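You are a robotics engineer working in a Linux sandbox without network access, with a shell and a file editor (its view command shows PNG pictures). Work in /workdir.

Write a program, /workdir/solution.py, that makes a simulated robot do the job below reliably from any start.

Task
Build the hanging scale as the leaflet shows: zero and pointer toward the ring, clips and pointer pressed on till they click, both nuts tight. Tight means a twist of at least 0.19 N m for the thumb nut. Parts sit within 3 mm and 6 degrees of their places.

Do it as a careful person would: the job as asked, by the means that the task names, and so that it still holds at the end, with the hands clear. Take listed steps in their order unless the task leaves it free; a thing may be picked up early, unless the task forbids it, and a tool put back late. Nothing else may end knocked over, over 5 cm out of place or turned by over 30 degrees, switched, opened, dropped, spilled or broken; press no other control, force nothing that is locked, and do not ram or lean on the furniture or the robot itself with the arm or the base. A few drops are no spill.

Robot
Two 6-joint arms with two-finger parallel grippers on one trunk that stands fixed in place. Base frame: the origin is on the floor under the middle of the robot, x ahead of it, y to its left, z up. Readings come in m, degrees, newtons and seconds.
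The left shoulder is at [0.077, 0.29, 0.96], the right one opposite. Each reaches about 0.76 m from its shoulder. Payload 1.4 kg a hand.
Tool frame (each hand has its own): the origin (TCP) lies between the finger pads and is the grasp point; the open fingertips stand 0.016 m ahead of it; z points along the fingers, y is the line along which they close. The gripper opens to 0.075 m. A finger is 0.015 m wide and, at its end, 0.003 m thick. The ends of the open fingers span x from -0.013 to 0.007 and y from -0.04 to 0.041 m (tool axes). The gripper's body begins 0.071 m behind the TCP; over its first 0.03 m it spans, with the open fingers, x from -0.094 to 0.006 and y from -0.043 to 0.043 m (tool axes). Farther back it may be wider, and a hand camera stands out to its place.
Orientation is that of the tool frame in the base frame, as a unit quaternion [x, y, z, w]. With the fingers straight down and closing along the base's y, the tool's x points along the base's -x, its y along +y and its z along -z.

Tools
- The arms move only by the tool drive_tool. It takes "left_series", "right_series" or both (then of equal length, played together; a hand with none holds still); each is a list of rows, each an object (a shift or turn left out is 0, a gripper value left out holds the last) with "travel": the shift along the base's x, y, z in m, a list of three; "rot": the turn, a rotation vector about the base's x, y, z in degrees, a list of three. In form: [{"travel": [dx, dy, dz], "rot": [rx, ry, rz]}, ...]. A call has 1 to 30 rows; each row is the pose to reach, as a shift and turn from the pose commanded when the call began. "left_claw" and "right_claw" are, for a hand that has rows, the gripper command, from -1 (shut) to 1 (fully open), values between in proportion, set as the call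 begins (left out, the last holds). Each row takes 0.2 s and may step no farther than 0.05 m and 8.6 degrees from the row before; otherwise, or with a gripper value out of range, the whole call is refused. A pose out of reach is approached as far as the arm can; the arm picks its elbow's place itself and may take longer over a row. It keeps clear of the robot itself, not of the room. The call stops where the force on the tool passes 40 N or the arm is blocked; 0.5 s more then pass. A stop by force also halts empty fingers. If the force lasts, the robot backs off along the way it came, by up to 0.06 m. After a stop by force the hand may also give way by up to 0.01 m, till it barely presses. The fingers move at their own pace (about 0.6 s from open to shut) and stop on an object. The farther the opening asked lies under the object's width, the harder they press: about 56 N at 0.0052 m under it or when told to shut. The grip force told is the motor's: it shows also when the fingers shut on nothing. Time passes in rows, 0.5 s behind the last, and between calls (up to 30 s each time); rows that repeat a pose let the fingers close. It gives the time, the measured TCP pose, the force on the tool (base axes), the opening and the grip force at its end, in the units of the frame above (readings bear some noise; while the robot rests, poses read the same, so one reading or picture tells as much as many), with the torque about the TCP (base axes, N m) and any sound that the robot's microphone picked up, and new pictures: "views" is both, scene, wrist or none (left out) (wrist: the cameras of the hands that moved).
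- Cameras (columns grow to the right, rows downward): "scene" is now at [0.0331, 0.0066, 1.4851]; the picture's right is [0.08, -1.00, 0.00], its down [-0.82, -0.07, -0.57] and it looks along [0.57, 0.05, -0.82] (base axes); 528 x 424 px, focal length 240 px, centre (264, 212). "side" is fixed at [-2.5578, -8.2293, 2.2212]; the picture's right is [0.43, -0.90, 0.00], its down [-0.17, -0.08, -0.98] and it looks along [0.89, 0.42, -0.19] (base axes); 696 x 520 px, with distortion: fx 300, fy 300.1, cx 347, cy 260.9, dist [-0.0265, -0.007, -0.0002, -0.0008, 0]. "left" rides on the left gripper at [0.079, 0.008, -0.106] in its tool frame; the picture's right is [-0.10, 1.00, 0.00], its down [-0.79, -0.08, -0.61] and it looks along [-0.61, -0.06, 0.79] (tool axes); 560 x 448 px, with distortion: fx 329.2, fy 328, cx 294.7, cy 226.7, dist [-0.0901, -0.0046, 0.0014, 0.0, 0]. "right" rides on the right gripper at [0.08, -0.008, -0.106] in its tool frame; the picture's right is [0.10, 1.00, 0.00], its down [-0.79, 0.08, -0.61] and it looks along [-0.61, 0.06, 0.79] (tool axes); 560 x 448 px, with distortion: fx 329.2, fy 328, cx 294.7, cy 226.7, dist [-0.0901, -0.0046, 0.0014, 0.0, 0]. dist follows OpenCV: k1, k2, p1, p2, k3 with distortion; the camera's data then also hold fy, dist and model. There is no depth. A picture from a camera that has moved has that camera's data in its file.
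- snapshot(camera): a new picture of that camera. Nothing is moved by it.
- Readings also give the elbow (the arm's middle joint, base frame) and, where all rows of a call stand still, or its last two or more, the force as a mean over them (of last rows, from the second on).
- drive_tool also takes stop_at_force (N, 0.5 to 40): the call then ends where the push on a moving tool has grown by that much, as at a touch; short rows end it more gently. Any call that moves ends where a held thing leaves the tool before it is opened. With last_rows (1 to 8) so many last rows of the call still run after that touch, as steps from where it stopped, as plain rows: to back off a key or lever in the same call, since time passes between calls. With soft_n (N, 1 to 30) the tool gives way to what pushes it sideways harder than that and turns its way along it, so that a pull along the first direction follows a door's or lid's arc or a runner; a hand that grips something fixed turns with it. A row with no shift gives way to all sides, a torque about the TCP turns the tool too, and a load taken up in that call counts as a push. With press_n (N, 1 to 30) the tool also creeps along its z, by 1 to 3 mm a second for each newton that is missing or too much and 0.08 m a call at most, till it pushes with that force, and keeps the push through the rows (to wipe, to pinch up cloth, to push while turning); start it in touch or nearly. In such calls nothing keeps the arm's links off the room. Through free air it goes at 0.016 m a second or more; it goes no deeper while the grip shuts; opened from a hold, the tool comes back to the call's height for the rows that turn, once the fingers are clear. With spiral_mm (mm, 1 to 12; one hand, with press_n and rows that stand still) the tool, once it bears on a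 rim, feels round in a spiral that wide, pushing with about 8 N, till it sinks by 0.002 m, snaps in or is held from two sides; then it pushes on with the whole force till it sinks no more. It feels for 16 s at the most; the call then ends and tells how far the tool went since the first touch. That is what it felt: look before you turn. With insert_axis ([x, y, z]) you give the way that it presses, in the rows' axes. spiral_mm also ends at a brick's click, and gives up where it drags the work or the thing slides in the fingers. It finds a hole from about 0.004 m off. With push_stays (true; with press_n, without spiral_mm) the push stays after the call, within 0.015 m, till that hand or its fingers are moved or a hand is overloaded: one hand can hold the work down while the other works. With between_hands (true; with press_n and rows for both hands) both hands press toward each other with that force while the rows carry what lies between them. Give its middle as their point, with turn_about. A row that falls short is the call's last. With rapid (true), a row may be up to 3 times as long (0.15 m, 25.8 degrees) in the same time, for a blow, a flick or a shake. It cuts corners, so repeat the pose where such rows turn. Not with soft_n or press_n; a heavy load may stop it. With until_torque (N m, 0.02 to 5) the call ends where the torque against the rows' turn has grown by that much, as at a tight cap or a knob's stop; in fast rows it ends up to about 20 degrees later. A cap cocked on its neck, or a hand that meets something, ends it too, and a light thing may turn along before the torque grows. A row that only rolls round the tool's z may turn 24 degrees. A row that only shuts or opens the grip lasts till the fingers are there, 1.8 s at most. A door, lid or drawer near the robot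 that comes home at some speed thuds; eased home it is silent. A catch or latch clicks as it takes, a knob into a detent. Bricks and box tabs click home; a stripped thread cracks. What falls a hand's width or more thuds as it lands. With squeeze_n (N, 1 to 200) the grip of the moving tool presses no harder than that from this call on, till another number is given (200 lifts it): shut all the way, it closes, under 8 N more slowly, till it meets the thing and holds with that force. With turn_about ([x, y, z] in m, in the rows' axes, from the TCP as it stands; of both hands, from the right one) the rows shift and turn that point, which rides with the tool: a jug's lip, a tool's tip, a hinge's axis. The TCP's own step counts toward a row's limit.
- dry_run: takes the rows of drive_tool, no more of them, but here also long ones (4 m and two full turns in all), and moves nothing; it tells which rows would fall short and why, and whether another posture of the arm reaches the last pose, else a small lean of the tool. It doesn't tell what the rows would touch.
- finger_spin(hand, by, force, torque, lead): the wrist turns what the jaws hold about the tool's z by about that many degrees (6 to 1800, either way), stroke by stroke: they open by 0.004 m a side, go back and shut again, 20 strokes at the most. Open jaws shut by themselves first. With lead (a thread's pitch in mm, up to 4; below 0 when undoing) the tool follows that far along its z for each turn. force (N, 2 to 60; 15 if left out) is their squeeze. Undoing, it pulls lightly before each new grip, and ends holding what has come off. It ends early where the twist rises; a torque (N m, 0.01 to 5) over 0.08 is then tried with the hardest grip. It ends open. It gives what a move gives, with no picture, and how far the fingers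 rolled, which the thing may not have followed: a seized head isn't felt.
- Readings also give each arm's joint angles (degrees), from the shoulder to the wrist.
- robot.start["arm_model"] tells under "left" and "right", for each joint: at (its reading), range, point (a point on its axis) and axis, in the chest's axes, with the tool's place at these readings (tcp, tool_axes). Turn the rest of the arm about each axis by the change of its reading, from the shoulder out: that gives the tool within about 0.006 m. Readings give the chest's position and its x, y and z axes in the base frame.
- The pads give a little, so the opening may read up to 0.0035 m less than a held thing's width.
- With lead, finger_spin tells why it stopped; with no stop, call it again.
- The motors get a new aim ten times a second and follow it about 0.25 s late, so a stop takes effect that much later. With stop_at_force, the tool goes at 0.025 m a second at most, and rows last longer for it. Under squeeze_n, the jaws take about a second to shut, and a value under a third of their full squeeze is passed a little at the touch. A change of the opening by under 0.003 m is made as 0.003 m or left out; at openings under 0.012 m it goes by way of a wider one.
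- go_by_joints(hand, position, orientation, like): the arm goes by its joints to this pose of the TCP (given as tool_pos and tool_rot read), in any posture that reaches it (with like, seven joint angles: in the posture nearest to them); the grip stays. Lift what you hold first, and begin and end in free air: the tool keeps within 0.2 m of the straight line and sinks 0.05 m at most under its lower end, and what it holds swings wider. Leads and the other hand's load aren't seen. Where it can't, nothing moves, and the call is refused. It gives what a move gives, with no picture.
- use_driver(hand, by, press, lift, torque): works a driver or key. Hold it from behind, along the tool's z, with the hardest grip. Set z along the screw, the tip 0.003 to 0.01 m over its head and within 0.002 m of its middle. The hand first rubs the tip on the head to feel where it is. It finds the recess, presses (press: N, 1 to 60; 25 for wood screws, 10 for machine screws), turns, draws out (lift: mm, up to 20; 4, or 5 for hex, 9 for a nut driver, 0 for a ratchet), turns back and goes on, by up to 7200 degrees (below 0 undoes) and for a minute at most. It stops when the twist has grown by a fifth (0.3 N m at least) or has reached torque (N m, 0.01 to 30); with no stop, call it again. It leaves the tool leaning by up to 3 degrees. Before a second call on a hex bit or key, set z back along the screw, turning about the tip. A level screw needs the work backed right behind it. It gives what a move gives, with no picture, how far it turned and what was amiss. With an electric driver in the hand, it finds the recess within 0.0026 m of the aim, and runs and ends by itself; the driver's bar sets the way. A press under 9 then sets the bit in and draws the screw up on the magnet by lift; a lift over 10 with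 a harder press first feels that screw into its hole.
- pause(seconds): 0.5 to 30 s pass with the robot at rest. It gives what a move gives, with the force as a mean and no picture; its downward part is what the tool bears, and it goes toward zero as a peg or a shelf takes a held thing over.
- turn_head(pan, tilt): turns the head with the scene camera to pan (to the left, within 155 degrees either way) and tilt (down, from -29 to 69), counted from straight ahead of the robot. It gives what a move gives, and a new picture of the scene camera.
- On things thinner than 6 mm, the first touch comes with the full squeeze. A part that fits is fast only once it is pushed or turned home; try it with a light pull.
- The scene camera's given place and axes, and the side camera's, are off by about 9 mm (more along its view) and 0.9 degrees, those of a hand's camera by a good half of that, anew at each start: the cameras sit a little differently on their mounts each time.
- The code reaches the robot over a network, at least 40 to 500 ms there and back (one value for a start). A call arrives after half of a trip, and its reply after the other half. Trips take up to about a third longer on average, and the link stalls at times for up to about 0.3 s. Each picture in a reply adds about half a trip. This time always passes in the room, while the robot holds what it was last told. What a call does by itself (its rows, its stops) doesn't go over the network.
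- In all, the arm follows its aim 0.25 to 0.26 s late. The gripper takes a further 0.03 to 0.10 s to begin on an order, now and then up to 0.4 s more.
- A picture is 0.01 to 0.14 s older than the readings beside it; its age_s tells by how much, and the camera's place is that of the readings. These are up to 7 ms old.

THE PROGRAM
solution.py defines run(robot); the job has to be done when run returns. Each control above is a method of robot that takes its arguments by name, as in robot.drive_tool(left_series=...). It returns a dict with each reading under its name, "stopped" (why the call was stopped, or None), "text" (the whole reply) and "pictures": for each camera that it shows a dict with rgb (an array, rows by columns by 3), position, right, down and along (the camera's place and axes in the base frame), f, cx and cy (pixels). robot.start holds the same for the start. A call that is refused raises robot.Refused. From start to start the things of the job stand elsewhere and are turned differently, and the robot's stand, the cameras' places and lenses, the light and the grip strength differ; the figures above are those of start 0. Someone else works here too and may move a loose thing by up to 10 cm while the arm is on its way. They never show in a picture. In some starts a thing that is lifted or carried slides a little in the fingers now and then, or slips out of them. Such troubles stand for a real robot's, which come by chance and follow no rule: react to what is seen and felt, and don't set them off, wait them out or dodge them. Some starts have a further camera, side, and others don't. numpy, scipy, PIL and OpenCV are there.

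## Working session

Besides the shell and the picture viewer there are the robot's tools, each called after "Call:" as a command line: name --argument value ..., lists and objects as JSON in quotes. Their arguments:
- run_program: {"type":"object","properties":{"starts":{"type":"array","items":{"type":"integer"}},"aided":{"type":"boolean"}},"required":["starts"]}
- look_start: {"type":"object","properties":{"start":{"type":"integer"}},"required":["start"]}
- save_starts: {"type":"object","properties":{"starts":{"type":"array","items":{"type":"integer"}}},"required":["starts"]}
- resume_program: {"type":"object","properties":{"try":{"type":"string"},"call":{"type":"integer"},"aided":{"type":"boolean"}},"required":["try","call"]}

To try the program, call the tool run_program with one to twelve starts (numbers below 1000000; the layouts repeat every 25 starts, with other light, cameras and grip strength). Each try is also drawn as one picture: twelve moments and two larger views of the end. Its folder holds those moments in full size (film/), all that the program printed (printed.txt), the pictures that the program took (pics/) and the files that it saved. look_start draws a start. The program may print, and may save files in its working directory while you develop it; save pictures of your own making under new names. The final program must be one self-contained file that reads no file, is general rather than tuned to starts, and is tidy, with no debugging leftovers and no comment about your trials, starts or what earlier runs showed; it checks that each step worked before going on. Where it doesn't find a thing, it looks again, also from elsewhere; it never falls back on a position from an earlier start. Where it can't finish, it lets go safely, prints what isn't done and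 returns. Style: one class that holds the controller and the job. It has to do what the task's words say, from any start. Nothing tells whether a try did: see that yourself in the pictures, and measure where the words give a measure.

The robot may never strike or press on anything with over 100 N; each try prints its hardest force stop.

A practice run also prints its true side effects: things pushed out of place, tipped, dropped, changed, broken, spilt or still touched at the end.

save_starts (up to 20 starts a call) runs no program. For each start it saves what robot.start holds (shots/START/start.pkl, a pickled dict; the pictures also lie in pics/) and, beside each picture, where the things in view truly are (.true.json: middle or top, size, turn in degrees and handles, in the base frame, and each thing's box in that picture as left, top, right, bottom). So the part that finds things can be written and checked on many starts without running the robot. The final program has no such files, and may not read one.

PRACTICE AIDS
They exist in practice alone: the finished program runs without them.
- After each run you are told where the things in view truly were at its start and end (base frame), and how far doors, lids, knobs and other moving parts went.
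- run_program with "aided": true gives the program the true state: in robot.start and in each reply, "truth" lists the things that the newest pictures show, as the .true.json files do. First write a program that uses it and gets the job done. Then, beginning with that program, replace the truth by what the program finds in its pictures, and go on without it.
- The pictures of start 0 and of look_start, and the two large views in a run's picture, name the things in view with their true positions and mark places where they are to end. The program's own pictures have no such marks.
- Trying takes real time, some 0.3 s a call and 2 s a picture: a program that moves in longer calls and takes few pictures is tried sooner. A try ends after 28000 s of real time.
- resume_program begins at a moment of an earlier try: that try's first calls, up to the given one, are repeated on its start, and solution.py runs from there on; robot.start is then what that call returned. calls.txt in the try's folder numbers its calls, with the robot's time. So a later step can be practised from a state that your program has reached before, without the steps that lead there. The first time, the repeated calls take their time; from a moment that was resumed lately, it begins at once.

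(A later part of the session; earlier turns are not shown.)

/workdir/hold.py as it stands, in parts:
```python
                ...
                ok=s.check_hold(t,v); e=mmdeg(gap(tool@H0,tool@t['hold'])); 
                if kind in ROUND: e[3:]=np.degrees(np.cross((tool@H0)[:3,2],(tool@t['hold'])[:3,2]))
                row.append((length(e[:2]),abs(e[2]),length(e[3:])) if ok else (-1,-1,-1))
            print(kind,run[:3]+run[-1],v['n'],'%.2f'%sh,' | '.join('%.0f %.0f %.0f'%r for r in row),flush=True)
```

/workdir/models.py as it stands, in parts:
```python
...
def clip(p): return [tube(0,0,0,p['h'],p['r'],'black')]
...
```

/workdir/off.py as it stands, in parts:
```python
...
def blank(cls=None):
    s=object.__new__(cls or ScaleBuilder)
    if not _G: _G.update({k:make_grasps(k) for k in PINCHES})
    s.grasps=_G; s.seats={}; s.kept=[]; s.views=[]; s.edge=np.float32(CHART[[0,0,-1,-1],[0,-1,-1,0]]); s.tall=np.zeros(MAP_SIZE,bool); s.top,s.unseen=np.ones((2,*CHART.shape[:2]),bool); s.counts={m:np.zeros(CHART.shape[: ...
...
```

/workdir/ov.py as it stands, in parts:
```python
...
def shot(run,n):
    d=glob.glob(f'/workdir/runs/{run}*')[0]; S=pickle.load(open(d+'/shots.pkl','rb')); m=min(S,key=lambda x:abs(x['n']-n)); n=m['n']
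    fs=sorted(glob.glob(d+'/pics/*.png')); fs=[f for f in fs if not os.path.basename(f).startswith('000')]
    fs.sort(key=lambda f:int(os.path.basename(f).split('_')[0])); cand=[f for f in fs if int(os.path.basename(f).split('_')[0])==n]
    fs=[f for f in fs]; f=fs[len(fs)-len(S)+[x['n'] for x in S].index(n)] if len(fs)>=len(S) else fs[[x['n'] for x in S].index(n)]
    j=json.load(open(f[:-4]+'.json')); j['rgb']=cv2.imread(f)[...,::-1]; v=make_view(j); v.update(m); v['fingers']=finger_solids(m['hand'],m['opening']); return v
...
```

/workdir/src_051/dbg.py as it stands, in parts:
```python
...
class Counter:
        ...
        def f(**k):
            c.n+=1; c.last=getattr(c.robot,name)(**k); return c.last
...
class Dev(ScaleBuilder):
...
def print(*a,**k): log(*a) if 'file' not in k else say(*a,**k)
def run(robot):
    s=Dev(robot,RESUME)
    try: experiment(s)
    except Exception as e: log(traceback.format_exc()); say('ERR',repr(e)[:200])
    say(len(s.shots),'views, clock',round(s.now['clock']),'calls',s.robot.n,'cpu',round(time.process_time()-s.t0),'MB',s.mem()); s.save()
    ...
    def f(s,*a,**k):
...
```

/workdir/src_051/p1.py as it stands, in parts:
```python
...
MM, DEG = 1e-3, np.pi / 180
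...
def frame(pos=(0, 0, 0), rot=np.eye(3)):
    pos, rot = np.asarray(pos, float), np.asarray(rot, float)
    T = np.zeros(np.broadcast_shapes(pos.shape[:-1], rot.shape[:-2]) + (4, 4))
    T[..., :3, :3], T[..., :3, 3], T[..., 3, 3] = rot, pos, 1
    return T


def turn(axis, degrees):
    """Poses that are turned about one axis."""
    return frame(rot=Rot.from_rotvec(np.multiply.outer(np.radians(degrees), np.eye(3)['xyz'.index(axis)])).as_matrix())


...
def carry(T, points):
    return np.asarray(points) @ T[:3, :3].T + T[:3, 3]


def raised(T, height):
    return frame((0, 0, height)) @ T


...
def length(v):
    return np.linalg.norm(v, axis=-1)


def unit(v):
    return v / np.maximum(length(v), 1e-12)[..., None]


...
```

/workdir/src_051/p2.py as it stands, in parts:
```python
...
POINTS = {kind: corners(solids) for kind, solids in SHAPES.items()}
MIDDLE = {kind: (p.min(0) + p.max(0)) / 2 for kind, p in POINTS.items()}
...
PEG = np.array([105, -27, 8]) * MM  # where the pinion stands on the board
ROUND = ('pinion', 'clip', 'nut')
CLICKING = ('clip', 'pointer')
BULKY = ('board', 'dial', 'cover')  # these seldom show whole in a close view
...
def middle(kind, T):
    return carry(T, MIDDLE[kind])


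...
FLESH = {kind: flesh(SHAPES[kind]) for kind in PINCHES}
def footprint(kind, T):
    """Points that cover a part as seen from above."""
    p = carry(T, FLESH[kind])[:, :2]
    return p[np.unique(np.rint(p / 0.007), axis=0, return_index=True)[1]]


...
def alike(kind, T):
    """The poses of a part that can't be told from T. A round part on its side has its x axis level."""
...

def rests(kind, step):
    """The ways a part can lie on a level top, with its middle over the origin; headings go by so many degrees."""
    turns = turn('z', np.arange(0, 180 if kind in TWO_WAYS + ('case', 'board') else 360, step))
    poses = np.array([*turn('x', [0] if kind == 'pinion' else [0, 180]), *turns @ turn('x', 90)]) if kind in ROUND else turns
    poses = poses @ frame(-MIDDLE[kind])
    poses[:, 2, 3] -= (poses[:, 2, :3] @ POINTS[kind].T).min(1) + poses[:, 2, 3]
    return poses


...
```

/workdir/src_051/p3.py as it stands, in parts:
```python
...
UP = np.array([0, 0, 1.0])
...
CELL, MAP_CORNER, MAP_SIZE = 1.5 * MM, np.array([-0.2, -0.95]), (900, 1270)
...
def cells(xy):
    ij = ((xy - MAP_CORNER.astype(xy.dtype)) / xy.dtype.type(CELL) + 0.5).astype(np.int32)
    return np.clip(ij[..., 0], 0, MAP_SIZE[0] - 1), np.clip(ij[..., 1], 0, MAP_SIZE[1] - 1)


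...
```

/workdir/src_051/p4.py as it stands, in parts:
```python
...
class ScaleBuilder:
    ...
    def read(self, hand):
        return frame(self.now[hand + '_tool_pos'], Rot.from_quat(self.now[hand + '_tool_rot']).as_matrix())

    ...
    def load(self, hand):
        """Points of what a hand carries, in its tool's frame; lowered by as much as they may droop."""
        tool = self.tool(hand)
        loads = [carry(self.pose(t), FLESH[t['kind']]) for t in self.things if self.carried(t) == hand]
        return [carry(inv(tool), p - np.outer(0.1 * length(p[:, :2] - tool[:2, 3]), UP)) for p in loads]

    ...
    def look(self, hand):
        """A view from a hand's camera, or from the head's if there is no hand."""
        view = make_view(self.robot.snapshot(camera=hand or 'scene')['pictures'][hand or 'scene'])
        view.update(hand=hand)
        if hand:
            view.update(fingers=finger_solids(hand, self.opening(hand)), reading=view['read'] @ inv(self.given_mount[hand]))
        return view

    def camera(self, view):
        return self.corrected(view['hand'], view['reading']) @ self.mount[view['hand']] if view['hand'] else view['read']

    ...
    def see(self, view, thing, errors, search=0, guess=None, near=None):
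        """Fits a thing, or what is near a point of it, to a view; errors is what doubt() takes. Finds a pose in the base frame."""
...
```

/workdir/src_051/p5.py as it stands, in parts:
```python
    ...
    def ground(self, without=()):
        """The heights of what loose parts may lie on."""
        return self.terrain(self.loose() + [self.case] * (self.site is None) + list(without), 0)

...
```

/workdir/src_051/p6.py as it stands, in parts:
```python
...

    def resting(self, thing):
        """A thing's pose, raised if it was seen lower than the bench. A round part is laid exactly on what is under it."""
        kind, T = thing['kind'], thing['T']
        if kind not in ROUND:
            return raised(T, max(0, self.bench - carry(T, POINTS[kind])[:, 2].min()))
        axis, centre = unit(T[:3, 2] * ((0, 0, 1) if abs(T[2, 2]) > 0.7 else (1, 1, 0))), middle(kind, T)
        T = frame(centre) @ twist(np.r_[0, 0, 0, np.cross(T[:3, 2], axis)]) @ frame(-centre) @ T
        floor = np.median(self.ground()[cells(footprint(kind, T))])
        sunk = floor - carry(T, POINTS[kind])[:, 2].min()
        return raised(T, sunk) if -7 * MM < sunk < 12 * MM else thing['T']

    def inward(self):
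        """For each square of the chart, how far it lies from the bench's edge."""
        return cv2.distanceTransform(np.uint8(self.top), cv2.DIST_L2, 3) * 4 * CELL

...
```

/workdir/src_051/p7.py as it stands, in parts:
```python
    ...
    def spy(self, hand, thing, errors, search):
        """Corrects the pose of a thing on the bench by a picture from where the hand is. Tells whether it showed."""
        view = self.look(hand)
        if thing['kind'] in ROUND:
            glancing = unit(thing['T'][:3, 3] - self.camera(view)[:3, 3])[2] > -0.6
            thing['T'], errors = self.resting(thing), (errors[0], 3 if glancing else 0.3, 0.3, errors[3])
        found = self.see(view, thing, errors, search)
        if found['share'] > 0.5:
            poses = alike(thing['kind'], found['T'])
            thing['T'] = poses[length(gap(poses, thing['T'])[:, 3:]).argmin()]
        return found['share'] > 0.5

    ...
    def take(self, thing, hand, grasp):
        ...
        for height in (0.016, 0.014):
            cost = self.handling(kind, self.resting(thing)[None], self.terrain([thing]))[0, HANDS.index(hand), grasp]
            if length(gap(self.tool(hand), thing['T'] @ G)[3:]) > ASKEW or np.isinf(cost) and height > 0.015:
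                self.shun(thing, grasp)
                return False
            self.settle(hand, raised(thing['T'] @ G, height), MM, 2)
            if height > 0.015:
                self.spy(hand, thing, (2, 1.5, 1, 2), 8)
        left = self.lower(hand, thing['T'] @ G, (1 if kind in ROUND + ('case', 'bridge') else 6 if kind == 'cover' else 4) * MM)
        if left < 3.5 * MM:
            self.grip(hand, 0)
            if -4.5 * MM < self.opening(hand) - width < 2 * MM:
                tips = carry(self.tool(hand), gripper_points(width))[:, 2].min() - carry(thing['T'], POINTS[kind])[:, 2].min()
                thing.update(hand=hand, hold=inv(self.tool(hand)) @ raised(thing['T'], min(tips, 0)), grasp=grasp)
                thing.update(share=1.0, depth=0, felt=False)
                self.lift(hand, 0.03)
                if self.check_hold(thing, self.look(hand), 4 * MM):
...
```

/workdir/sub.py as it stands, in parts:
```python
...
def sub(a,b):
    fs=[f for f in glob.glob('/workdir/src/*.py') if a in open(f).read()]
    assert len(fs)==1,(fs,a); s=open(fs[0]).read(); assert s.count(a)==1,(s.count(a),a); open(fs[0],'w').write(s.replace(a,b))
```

View /workdir/v/a.png

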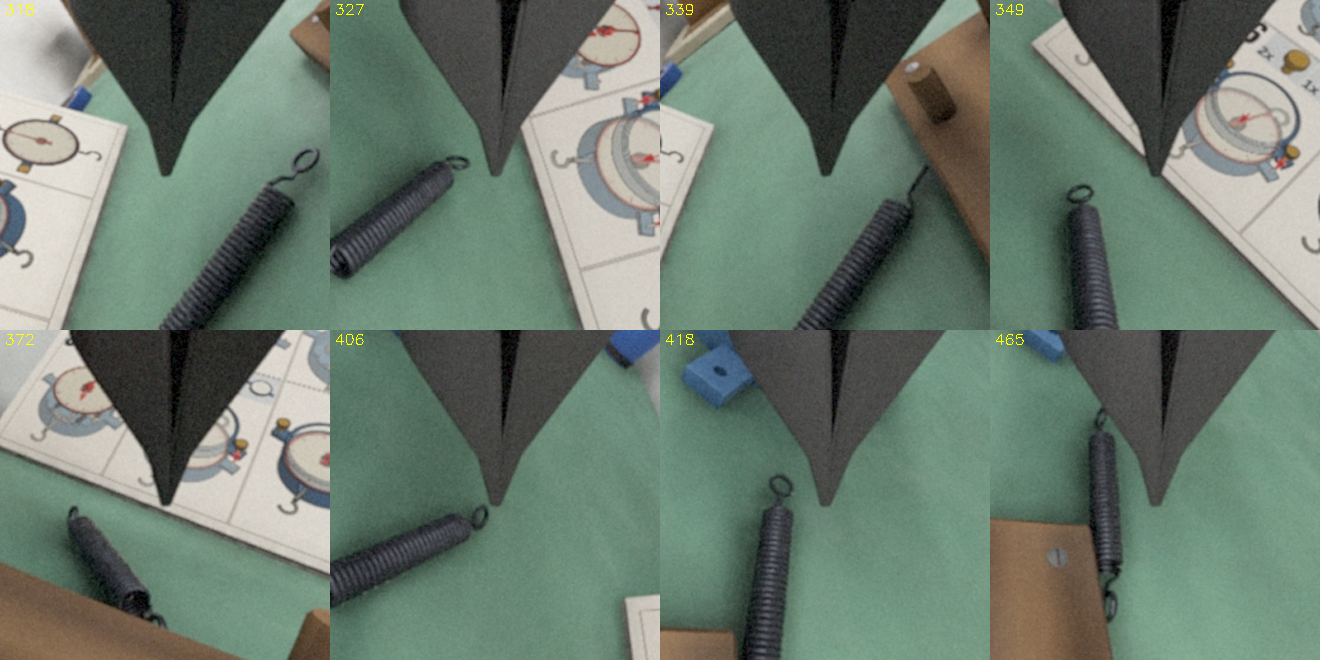

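```bash
cd /workdir
python - <<'E'
from sub import sub
sub("""    poses = np.array([*turn('x', [0] if kind == 'pinion' else [0, 180]), *turns @ turn('x', 90)]) if kind in ROUND else turns
    poses = poses @ frame(-MIDDLE[kind])
""","""    if kind in ROUND:
        turns = np.vstack([turns[:None if tilt % 180 else 1] @ turn('x', tilt) for tilt in ROUND[kind]])
    poses = turns @ frame(-MIDDLE[kind])
""")
sub("""ROUND = ('pinion', 'clip', 'nut')
""","""ROUND = {'pinion': (0, 90), 'clip': (0, 180, 90), 'nut': (0, 180, 90, 71.5)}  # with the tilts at which they come to rest
""")
sub("kind in ROUND + ('case', 'bridge')","kind in (*ROUND, 'case', 'bridge')")
sub("""def rests(kind, step):""","""def tilted(kind, T, tilt):
    \"\"\"A round part, turned about its middle till its axis is so many degrees from upright.\"\"\"
    axis = unit(T[:3, 2] * (1, 1, 0) + (1e-9, 0, 0)) * np.sin(tilt * DEG) + UP * np.cos(tilt * DEG)
    return frame(middle(kind, T), Rot.align_vectors([axis], [T[:3, 2]])[0].as_matrix() @ T[:3, :3]) @ frame(-MIDDLE[kind])


def rests(kind, step):""")
s=open('src/p6.py').read(); a=s.index("    def resting("); b=s.index("    def inward(")
s=s[:a]+'''    def resting(self, thing, tilt=None):
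        """A thing's pose, raised if it was seen sunk in what it lies on. A round part is laid exactly on that."""
        kind, T = thing['kind'], thing['T']
        if kind not in ROUND:
            points = carry(T, FLESH[kind][FLESH[kind][:, 2] < MM]) if kind == 'bridge' else carry(T, POINTS[kind])
            sunk = np.median(self.ground()[cells(points[:, :2])] - points[:, 2]) * (kind == 'bridge')
            return raised(T, max(0, self.bench - points[:, 2].min(), sunk * (sunk < 4 * MM)))
        T = tilted(kind, T, tilt or min(ROUND[kind], key=lambda rest: abs(rest - np.arccos(T[2, 2].clip(-1, 1)) / DEG)))
        sunk = np.median(self.ground()[cells(footprint(kind, T))]) - carry(T, POINTS[kind])[:, 2].min()
        return raised(T, sunk) if -7 * MM < sunk < 12 * MM else thing['T']

'''+s[b:]; open('src/p6.py','w').write(s)
sub("""        view = self.look(hand)
        if thing['kind'] in ROUND:
            glancing = unit(thing['T'][:3, 3] - self.camera(view)[:3, 3])[2] > -0.6
            thing['T'], errors = self.resting(thing), (errors[0], 3 if glancing else 0.3, 0.3, errors[3])
        found = self.see(view, thing, errors, search)
        if found['share'] > 0.5:
            poses = alike(thing['kind'], found['T'])
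""","""        view, kind, guesses = self.look(hand), thing['kind'], [thing['T']]
        if kind in ROUND:
            glancing = unit(thing['T'][:3, 3] - self.camera(view)[:3, 3])[2] > -0.6
            lying = kind == 'nut' and abs(thing['T'][2, 2]) < 0.7
            guesses = [self.resting(thing, tilt) for tilt in (ROUND[kind][2:] if lying else [None])]
            errors = errors[0], 3 if glancing else 0.3, 2 if lying else 0.3, errors[3]
        found = max((self.see(view, thing, errors, search, T) for T in guesses), key=lambda found: found['share'])
        if found['share'] > 0.5:
            poses = alike(kind, found['T'])
""")
E
grep -n "^def unit" -A3 src/p1.py; grep -n "^def slant" -A5 src/p*.py; grep -n "^def doubt" -A8 src/p1.py; python build.py exp/full.py; cat > t8.py <<'E'
# spy on lying nuts against the true tilt
exec(open('/workdir/ov.py').read().split("if __name__")[0])
for d in sorted(glob.glob('/workdir/runs/051*')+glob.glob('/workdir/runs/047*')):
    S=pickle.load(open(d+'/shots.pkl','rb')); run=d.split('/')[-1]; o=[]
    for m in S:
        ff=[f for f in m['fits'] if f[0]=='nut']
        if m['tag'] not in('take','put') or not ff or any(h for k,T,h,se in m['poses']): continue
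        T=ff[-1][1]; tr=[x for x in m['truth'] if x['name']=='thumb nut']
        if not tr or abs(T[2,2])>.7: continue
        x=min(tr,key=lambda x:length(np.array(x['centre'])-T[:3,3])); v=shot(run,m['n']); s=blank(); h=v['hand']; s.mount={h:v['mount']}; s.camera=lambda v:v['camera']; s.look=lambda h:v; s.site=1
        s.things=[dict(kind=k,T=P,hand=None,seat=None) for k,P,hh,se in v['poses']]; t=min([t for t in s.things if t['kind']=='nut'],key=lambda t:length(t['T'][:3,3]-T[:3,3]))
        s.bench=[t for t in s.things if t['kind']=='cradle'][0]['T'][2,3]; s.tall=np.zeros(MAP_SIZE,bool); fs=[]; see=s.see
        def spy(*a,**kw): f=see(*a,**kw); fs.append(f['share']); return f
        s.see=spy; ok=s.spy(h,t,(8,2,1,5),30); e=np.degrees(np.arccos(t['T'][2,2]))
        o.append('%d:%d/%.0f(%.2f %.2f)'%(m['n'],x['tilt'],e,*fs[:2])+' <<<'*int(abs(e-x['tilt'])>4) if abs(e-x['tilt'])>2.5 or x['tilt']<85 else '.')
    print(run[-3:],' '.join(o))
E
time python t8.py
```

```text
57:def unit(v):
58-    return v / np.maximum(length(v), 1e-12)[..., None]
59-
60-
src/p3.py:42:def slant(T, way):
src/p3.py-43-    """The angle between a direction in a tool's frame and straight down."""
src/p3.py-44-    return np.degrees(np.arccos(np.clip(-T[..., 2, :3] @ way, -1, 1)))
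src/p3.py-45-
src/p3.py-46-
src/p3.py-47-def finger_solids(hand, opening):
65:def doubt(T, shift, rise, lean, spin):
66-    """The covariance, in a body's own axes, of errors (mm and degrees) sideways, upward, in tilt and in heading."""
67-    R = np.kron(np.eye(2), T[:3, :3])
68-    return R.T @ np.diag(np.square([shift * MM, shift * MM, rise * MM, lean * DEG, lean * DEG, spin * DEG])) @ R
69-
70-
71-# ---------------------------------------------------------------- solids
72-
73-COLOURS = {'blue': (45, 95, 160), 'steel': (120, 118, 118), 'black': (42, 42, 46), 'void': (8, 8, 8), 'brass': (175, 130, 30),
107 
108 . . . . . . . .
109 
110 . . . . . 1028:90/72(0.58 0.90) <<< .
111 99:90/72(0.68 0.96) <<< 102:90/73(0.91 0.93) <<< . .
112 . . .
113 871:90/72(0.59 0.92) <<< 873:90/73(0.78 0.84) <<< 1060:90/73(0.85 0.89) <<< 1064:90/73(0.68 0.90) <<< 1068:90/73(0.78 0.94) <<< 1072:90/73(0.73 0.87) <<< 1076:90/73(0.70 0.90) <<< 1080:90/73(0.83 0.86) <<< 1084:90/73(0.73 0.90) <<< 1088:90/73(0.76 0.90) <<< 1092:90/73(0.77 0.88) <<< 1096:90/73(0.66 0.90) <<< 1100:90/73(0.74 0.88) <<< 1104:90/73(0.80 0.90) <<< 1108:90/73(0.81 0.88) <<< 1112:90/73(0.68 0.86) <<< 1116:90/73(0.75 0.88) <<< 1120:90/73(0.78 0.92) <<<
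114 
115 177:90/71(0.69 0.77) <<< . . . . 878:90/72(0.66 0.96) <<< 881:90/73(0.89 1.00) <<<
116 . . . . . . . . . .
117 818:72/70(0.67 0.99) 820:72/72(0.72 1.00) 838:72/72(0.53 0.76) 840:72/71(0.64 0.78) 855:73/90(0.55 0.44) <<< 861:73/72(0.72 1.00) 863:73/89(0.97 0.97) <<< 1079:72/72(0.50 0.93) 1082:72/72(0.44 0.94) 1102:71/70(0.88 1.00) 1105:71/89(0.84 0.96) <<<
118 . .
119 93:71/90(0.09 0.13) <<< 100:71/71(0.64 0.92) 102:71/73(0.64 0.75) 105:71/89(0.70 0.67) <<< 119:73/72(0.58 0.66) 727:73/72(0.55 0.89) 730:73/72(0.84 0.90) 732:73/89(0.84 0.73) <<< . . . 806:90/72(0.71 0.96) <<< . 826:72/72(0.69 0.91) 828:72/90(0.91 0.86) <<< 1051:71/71(0.70 0.77) 1053:71/90(0.67 0.60) <<< 1091:71/90(0.50 0.50) <<< 1108:71/90(0.40 0.40) <<< 1112:71/90(0.51 0.51) <<< 1119:71/90(0.44 0.44) <<< 1123:71/90(0.53 0.53) <<< 1125:71/89(0.51 0.51) <<< 1142:73/71(0.52 0.61) 1145:73/72(0.90 0.92) 1148:73/89(0.88 0.76) <<<
120 93:90/71(0.73 0.93) <<< 95:90/72(0.74 1.00) <<< . . . 847:90/71(0.76 0.97) <<< .
121 
122 . . . 673:90/72(0.63 1.00) <<< 675:90/73(0.92 0.92) <<< . 826:93/90(0.71 0.43) 840:72/71(0.45 0.70) 842:72/71(0.52 0.98) 844:72/71(0.45 0.91) 863:71/89(0.85 0.83) <<< 865:71/89(0.93 0.67) <<<
123 658:90/72(0.83 0.95) <<< 660:90/72(0.80 0.86) <<< . . 839:90/93(0.62 0.49) . .
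124 
125 . .
127 . . . . . 931:90/72(0.70 0.94) <<< 934:90/74(0.99 1.00) <<<
real	0m22.166s
user	0m17.523s
sys	0m0.531s
```

```bash
cd /workdir && wc -l src/*.py && cat t8.py
```

```text
   124 src/dbg.py
     4 src/end.py
   382 src/p1.py
   222 src/p2.py
   133 src/p3.py
   316 src/p4.py
   251 src/p5.py
   197 src/p6.py
   314 src/p7.py
   309 src/p8.py
  2252 total
# spy on lying nuts against the true tilt
exec(open('/workdir/ov.py').read().split("if __name__")[0])
for d in sorted(glob.glob('/workdir/runs/051*')+glob.glob('/workdir/runs/047*')):
    S=pickle.load(open(d+'/shots.pkl','rb')); run=d.split('/')[-1]; o=[]
    for m in S:
        ff=[f for f in m['fits'] if f[0]=='nut']
        if m['tag'] not in('take','put') or not ff or any(h for k,T,h,se in m['poses']): continue
        T=ff[-1][1]; tr=[x for x in m['truth'] if x['name']=='thumb nut']
        if not tr or abs(T[2,2])>.7: continue
        x=min(tr,key=lambda x:length(np.array(x['centre'])-T[:3,3])); v=shot(run,m['n']); s=blank(); h=v['hand']; s.mount={h:v['mount']}; s.camera=lambda v:v['camera']; s.look=lambda h:v; s.site=1
        s.things=[dict(kind=k,T=P,hand=None,seat=None) for k,P,hh,se in v['poses']]; t=min([t for t in s.things if t['kind']=='nut'],key=lambda t:length(t['T'][:3,3]-T[:3,3]))
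        s.bench=[t for t in s.things if t['kind']=='cradle'][0]['T'][2,3]; s.tall=np.zeros(MAP_SIZE,bool); fs=[]; see=s.see
        def spy(*a,**kw): f=see(*a,**kw); fs.append(f['share']); return f
        s.see=spy; ok=s.spy(h,t,(8,2,1,5),30); e=np.degrees(np.arccos(t['T'][2,2]))
        o.append('%d:%d/%.0f(%.2f %.2f)'%(m['n'],x['tilt'],e,*fs[:2])+' <<<'*int(abs(e-x['tilt'])>4) if abs(e-x['tilt'])>2.5 or x['tilt']<85 else '.')
    print(run[-3:],' '.join(o))
```

```bash
cd /workdir && cat src/p2.py
```

```text
# ---------------------------------------------------------------- the parts (mm; z up from their foot, y to the ring)

def crossbar():
    return [box(-41, 41, -5, 5, 0, 6, 'steel'), box(-9, 9, -9, 9, 0, 6.5, 'steel'), hole(0, 0, 6.5, 3.2),
            tube(-34, 0, 6, 15.5, 2, 'steel'), tube(34, 0, 6, 15.5, 2, 'steel')]


def both_sides(make):
    return make(-1) + make(1)


SHAPES = {
    'case': [tube(0, 0, 0, 4.1, 85.3, 'blue'), tube(0, 0, 4.1, 23.2, 2.1, 'steel'),
             tube(0, 0, 4.1, 45.8, 85.3, 'blue', 81.7, (-84.5, 85.4)), tube(0, 0, 4.1, 45.8, 85.3, 'blue', 81.7, (94.6, 264.5)),
             tube(0, 52, 4.1, 16.2, 2.5, 'steel'), tube(0, -48, 4.1, 16.2, 2.5, 'steel')] + both_sides(lambda k: [
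                 box(k * 84, k * 118, -12.3, 12.3, 39.6, 45.2, 'blue'), tube(k * 106, 0, 45.2, 64.4, 2.9, 'steel'),
                 tube(k * 58, 0, 4.1, 22, 5.7, 'steel'), tube(k * 58, 0, 22, 34.4, 2.9, 'steel'),
                 tube(k * 53.9, 53.9, 4.1, 41.8, 3.3, 'blue'), tube(k * 53.9, -53.9, 4.1, 41.8, 3.3, 'blue')]),
    'hook bar': crossbar() + [box(-4, 4, -52, 0, 0, 6, 'steel'), box(9.8, 16, 0, 69, 0, 6, 'steel'), box(8, 9.9, 9, 69, 0, 6, 'steel', False),
                              tube(0, -74, 1.2, 4.4, 17.4, 'steel', 11.7, (-135, 90))],
    'hanger': crossbar() + [box(-4, 4, 0, 51, 0, 6, 'steel'), tube(0, 68.1, 1, 6, 18.8, 'steel', 12)],
    'spring': [tube(0, 6.5, -33.7, 33.7, 6.55, 'black', lying=True)] + both_sides(
        lambda k: [tube(0, k * 50, 6.3, 6.5, 6.1, 'black', 4)]),
    'pinion': [tube(0, 0, 0, 8.5, 7.7, 'brass'), tube(0, 0, 8.5, 52.3, 5.7, 'brass'), tube(0, 0, 52.3, 58.5, 2.6, 'brass')],
    'bridge': [box(-68, 68, -10, 10, 0, 5.5, 'zinc'), hole(0, 0, 5.5, 6.26), hole(-58, 0, 5.5, 3.1), hole(58, 0, 5.5, 3.1)],
    'clip': [tube(0, 0, 1, 10, 7.8, 'black'), tube(0, 0, 10, 11.8, 6.5, 'black'), tube(0, 0, 0, 1, 7.2, 'black'), hole(0, 0, 0, 3)],
    'dial': [tube(0, 0, 0, 2, 80.5, 'paper'), tube(0, 0, 1.98, 2.02, 78, 'red', 75.3), tube(0, 0, 2, 10.4, 13.5, 'black', 6.8),
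             prism([(0, 61.5), (6.2, 76), (-6.2, 76)], 1.98, 2.02, 'red')],
    'pointer': [tube(0, 0, 0, 11.3, 7.8, 'red'), prism([(-3.6, 6), (3.6, 6), (0.8, 67), (-0.8, 67)], 0, 1.7, 'red'),
                prism([(-3.7, -6), (3.7, -6), (6.1, -24.9), (-6.1, -24.9)], 0, 1.7, 'red')],
    'cover': [tube(0, 0, 0, 26.4, 86.3, 'blue', 78), tube(0, 0, 26.4, 30, 83.3, 'blue', 76.8), tube(0, 0, 27.4, 27.5, 76.8, 'glass')]
    + both_sides(lambda k: [box(k * 84, k * 119, -12.2, 12.2, 0, 9.6, 'blue'), hole(k * 106, 0, 9.6, 3.35)]),
    'nut': [tube(0, 0, 0.6, 21.8, 5.7, 'brass'), tube(0, 0, 21.8, 32.2, 12.55, 'brass'), tube(0, 0, 32.2, 33, 11.7, 'brass'),
            hole(0, 0, 0, 3.3)],
    'cradle': [box(-129, 129, -80, 80, 0, 18, 'wood')] + both_sides(lambda k: [
        tube(k * x, j * y, 18, z, 6, 'wood') for j in (-1, 1) for x, y, z in ((65, 65, 41), (101, 19, 62))]),
    'board': [box(-130, 130, -55, 55, 0, 8, 'wood'), box(-4, 4, 8, 48, 8, 17, 'wood'), box(-89, -81, 8, 48, 8, 17, 'wood'),
              tube(50, -27, 8, 18, 2, 'steel'), tube(105, -27, 8, 18, 2, 'steel')],
}
SITE = [tube(0, 0, 0, 50, 105, 'blue'), box(-135, 135, -25, 25, 0, 70, 'blue'), box(-25, 25, -150, 150, 0, 20, 'blue')]
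POINTS = {kind: corners(solids) for kind, solids in SHAPES.items()}
MIDDLE = {kind: (p.min(0) + p.max(0)) / 2 for kind, p in POINTS.items()}
KIT = {'board': 1, 'pinion': 1, 'cover': 1, 'dial': 1, 'hook bar': 1, 'hanger': 1, 'bridge': 1, 'spring': 2, 'pointer': 1,
       'nut': 2, 'clip': 2}
CRADLE, RIM = 18 * MM, 76 * MM  # the heights of the cradle, and of the cover's rim in the case
PEG = np.array([105, -27, 8]) * MM  # where the pinion stands on the board
ROUND = {'pinion': (0, 90), 'clip': (0, 180, 90), 'nut': (0, 180, 90, 71.5)}  # with the tilts at which they come to rest
CLICKING = ('clip', 'pointer')
BULKY = ('board', 'dial', 'cover')  # these seldom show whole in a close view
PLAYING = ('hook bar', 'hanger', 'spring', 'dial', 'pointer')  # these have play in their seats
TWO_WAYS = ('spring', 'bridge', 'cover')

# Where each part sits in the case.
SEATS = {kind: [frame(np.array(p) * MM) for p in places] for kind, places in {
    'hook bar': [(0, -48, 4)], 'hanger': [(0, 52, 4)], 'spring': [(-34, 2, 6), (34, 2, 6)],
    'pinion': [(0, 0, 4)], 'bridge': [(0, 0, 22)], 'clip': [(-58, 0, 28), (58, 0, 28)], 'dial': [(0, 0, 42)],
    'pointer': [(0, 0, 58)], 'cover': [(0, 0, 46)], 'nut': [(-106, 0, 61.3), (106, 0, 61.3)]}.items()}
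# The heights in the case at which a part's foot meets what it goes over.
GATES = {'hook bar': [17.5], 'hanger': [17.5], 'spring': [15], 'pinion': [24], 'bridge': [57, 35.5], 'clip': [35.5],
         'dial': [57], 'pointer': [64], 'nut': [66]}
ORDER = [(kind, i) for kind, seats in SEATS.items() for i in range(len(seats))]

# Where each part can be pinched: x, y, z, heading of the closing line, width, reach of the tips past that point, cost.
BAR = [(x, 0, 3.5, 90, 10, 2.5, abs(x) / 20) for x in (-25, -21, -17, 17, 21, 25)]
PINCHES = {
    'case': [(83.5 * np.cos(a * DEG), 83.5 * np.sin(a * DEG), 37, a, 3.7, 12, 0)
             for q in range(0, 360, 90) for a in (q + 22, q + 29, q + 62, q + 72)],
    'hook bar': BAR + [(12.4, y, 3.5, 0, 7.5, 2.5, np.hypot(y, 12) / 20) for y in (18, 26, 40, 58)]
    + [(0, -y, 3.5, 0, 8, 2.5, y / 20) for y in (18, 23, 45)],
    'hanger': BAR + [(0, y, 3.5, 0, 8, 2.5, y / 20) for y in (18, 42)],
    'spring': [(0, y, 6.5, 0, 13, 4.5, abs(y) / 20) for y in (-22, 0, 22)],
    'pinion': [(0, 0, 42, 0, 11.4, 9, 0), (0, 0, 40, 0, 11.4, 4, 1)],
    'bridge': [(x, 0, 3.2, 90, 20, 2.2, abs(x) / 25) for x in (-50, -20, 0, 20, 50)],
    'clip': [(0, 0, 5.6, 0, 15.2, 4, 0), (0, 0, 6.7, 0, 15.2, 2.5, 0.5), (0, 0, 4.5, 0, 15.2, 2.5, 0.7)],
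    'dial': [(0, 0, 6.8, a, 26, 3.3, 1.5 * (abs(a - 90) > 45)) for a in np.arange(22.5, 180, 45)],
    'pointer': [(0, 0, 6.8, a, 15.6, 3.6, abs(a) / 90) for a in range(-90, 90, 15)],
    'cover': [(x, 0, 5, 90, 24.4, 4, 3 * (abs(x) > 105)) for x in (-108, -102, 102, 108)],
    'nut': [(0, 0, 27, 0, 25.4, 6, 0), (0, 0, 27, 0, 25.4, 3, 3)],
}
# Where else a fingertip can press on a part to draw it nearer.
HANDLES = {kind: [(r * np.cos(a), r * np.sin(a), 0) for a in np.radians(np.arange(0, 360, 20))] for kind, r in (('dial', 62), ('cover', 64))}


def middle(kind, T):
    return carry(T, MIDDLE[kind])


def rim_by(seat):
    """The place on the cover's rim that is next to a nut's seat."""
    return frame((-0.026 * np.sign(seat[0, 3]), 0, RIM - seat[2, 3])) @ seat


def close_range(kind):
    """The distance from which a part shows well."""
    return 0.19 + 0.45 * np.ptp(POINTS[kind], axis=0).max()


def flesh(solids):
    """Points that fill solids, some 7 mm apart."""
    p = np.vstack([(b + u * (b[:, None] - b)).reshape(-1, 3) for s in solids for b in s['blocks']
                   for u in np.linspace(0, 0.5, 2 + int(np.ptp(b, axis=0).max() / 0.016))])
    return p[np.unique(np.rint(p / 0.007), axis=0, return_index=True)[1]]


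FLESH = {kind: flesh(SHAPES[kind]) for kind in PINCHES}


def footprint(kind, T):
    """Points that cover a part as seen from above."""
    p = carry(T, FLESH[kind])[:, :2]
    return p[np.unique(np.rint(p / 0.007), axis=0, return_index=True)[1]]


def trailed(kind, T, handle, step):
    """The pose of a part after a point of it is drawn along the bench by a short step."""
    p = carry(T, FLESH[kind]) - handle
    angle = -np.cross(p.mean(0), step)[2] / (p[:, :2] ** 2).sum(1).mean()
    return frame(handle + step) @ turn('z', np.degrees(angle)) @ frame(-handle) @ T


def alike(kind, T):
    """The poses of a part that can't be told from T. A round part on its side has its x axis level."""
    if kind in TWO_WAYS:
        return T @ turn('z', [0, 180])
    if kind not in ROUND:
        return T[None]
    if abs(T[2, 2]) > 0.94:
        return T @ turn('z', np.arange(0, 360, 15))
    return T @ turn('z', np.degrees(np.arctan2(-T[2, 0], T[2, 1])) + np.array([0, 180]))


def tilted(kind, T, tilt):
    """A round part, turned about its middle till its axis is so many degrees from upright."""
    axis = unit(T[:3, 2] * (1, 1, 0) + (1e-9, 0, 0)) * np.sin(tilt * DEG) + UP * np.cos(tilt * DEG)
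    return frame(middle(kind, T), Rot.align_vectors([axis], [T[:3, 2]])[0].as_matrix() @ T[:3, :3]) @ frame(-MIDDLE[kind])


def rests(kind, step):
    """The ways a part can lie on a level top, with its middle over the origin; headings go by so many degrees."""
    turns = turn('z', np.arange(0, 180 if kind in TWO_WAYS + ('case', 'board') else 360, step))
    if kind in ROUND:
        turns = np.vstack([turns[:None if tilt % 180 else 1] @ turn('x', tilt) for tilt in ROUND[kind]])
    poses = turns @ frame(-MIDDLE[kind])
    poses[:, 2, 3] -= (poses[:, 2, :3] @ POINTS[kind].T).min(1) + poses[:, 2, 3]
    return poses


# ---------------------------------------------------------------- finding parts by their colour and outline

HUES = {'bench': (0, 0), 'blue': (-0.19, 0.59), 'grey': (0.33, 0.22), 'wood': (0.68, -0.15), 'brass': (0.72, -0.9), 'red': (1.4, 0.1)}
GREYS = {'black': (-9, 0.1), 'steel': (-9, 0.9), 'zinc': (0.1, 9), 'paper': (0.2, 9)}  # brightness beside the bench's
DULL = ('black', 'steel', 'zinc', 'wood')


def coloured(view, material):
    """The pixels of a view that may be of a material. Colours are judged against the green of the bench."""
    if 'hue' not in view:
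        L = np.log(cv2.GaussianBlur(view['rgb'].astype(np.float32), (0, 0), 0.8) + 6)
        green = L[(L[..., 1] - L[..., 0] > 0.17) & (L[..., 1] - L[..., 2] > 0.03)]
        L -= np.median(green, 0) if len(green) > 2000 else np.median(L) + np.array([0.1, 0.45, 0.25])
        chroma, light = L[..., ::2] - L[..., 1:2], L.mean(2)
        apart = np.array([length(chroma - np.float32(h)) for h in HUES.values()])
        apart[0] = 2 * apart[0] + (light < -0.9)
        view.update(hue=np.uint8(apart.argmin(0)), light=np.int8(30 * light.clip(-4, 4)))
    low, high = 30 * np.array(GREYS.get(material, (-9, 9)))
    return (view['hue'] == list(HUES).index('grey' if material in GREYS else material)) & (view['light'] > low) & (view['light'] < high)


def stencil(view, kind, T):
    """A part's outline, to score a picture by: positive on its main colour, negative just around. Also its corner's pixel."""
    blocks = [(b, 1 + (s['material'] != SHAPES[kind][0]['material'])) for s in SHAPES[kind] for b in s['blocks']]
    uv = project(view, carry(T, POINTS[kind])).clip(-200, 800)
    corner = uv.min(0).astype(int) - 8
    mask, outlines = np.zeros((uv.max(0) - corner).astype(int)[::-1] + 9, np.uint8), np.int32(np.rint((uv - corner) * 8))
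    for (block, value), end in zip(blocks, np.cumsum([len(b) for b, _ in blocks])):
        cv2.fillConvexPoly(mask, cv2.convexHull(outlines[end - len(block):end]), value, shift=3)
    main, around = mask == 1, (cv2.dilate(mask, disc(6)) > 0) & (cv2.dilate(mask, disc(1)) == 0)
    return np.float32(main / max(main.sum(), 1) - around / around.sum()) / 2, corner


def match(view, signs, kind, T, reach):
    """How well a part's outline matches the signs (+1: its colour, -1: another) within reach px; and the pixel of its middle."""
    weights, corner = stencil(view, kind, T)
    size = np.array(weights.shape[::-1]) + 2 * reach
    window = cv2.warpAffine(signs, np.c_[np.eye(2), reach - corner], tuple(size), flags=cv2.INTER_NEAREST)
    _, score, _, at = cv2.minMaxLoc(cv2.matchTemplate(window, weights, cv2.TM_CCORR))
    if kind in BULKY:
        score /= max(np.abs(weights * window[at[1]:, at[0]:][:len(weights), :weights.shape[1]]).sum(), 0.7)
    return score, project(view, carry(T, MIDDLE[kind])) + at - reach


def find_zero(view, T):
    """A dial's pose with its y axis on the red zero mark; None if that doesn't show."""
    a = np.radians(np.arange(360))
    p = carry(T, np.stack([np.c_[-r * np.sin(a), r * np.cos(a), 0 * a + 0.002] for r in (0.067, 0.069, 0.071)]))
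    rgb = np.log(sample(view['rgb'], project(view, p)) + 6.0)
    red = np.where(inside(view, p), 2 * rgb[..., 0] - rgb[..., 1] - rgb[..., 2], 0).min(0)
    red = sum(np.roll(red, k) for k in range(-2, 3)) / 5
    return T @ turn('z', red.argmax()) if red.max() > max(np.percentile(red, 90), 0) + 0.5 else None


def find_ears(view, T):
    """A cover's pose with its x axis on the ears; None if neither shows."""
    points = np.array([(k * x, j * y, 8) for k in (1, -1) for j in (1, -1) for x in (94, 100, 112, 116) for y in (7, 10, 16, 19)]) * MM
    poses = T @ turn('z', np.arange(-90, 90, 0.5))
    p = np.array([carry(pose, points) for pose in poses])
    blue = sample(np.float32(coloured(view, 'blue')), project(view, p)) - 0.5
    score = (blue * inside(view, p)) @ np.sign(0.013 - np.abs(points[:, 1]))
    return poses[cv2.GaussianBlur(score, (0, 0), 3).argmax()] if score.max() > 7 else None


def find_mouth(view, T):
    """A clip's pose, turned over if the end that shows has a hole and should not, or the other way round."""
    facing, a = T[:3, 2] @ unit(T[:3, 3]), np.radians(np.arange(0, 360, 20))
    rings = np.stack([np.c_[r * np.cos(a), r * np.sin(a), 0 * a + 11.8 * (facing < 0)] for r in (1.2, 5.2)]) * MM
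    inner, outer = np.median(sample(view['rgb'], project(view, carry(T, rings))).mean(2), 1) + 3
    agrees = inner < 0.8 * outer if facing > 0 else inner > 0.65 * outer
    return T if agrees or abs(facing) < 0.4 else T @ frame(2 * MIDDLE['clip']) @ turn('x', 180)


HEADINGS = {'dial': find_zero, 'cover': find_ears, 'clip': find_mouth}
```

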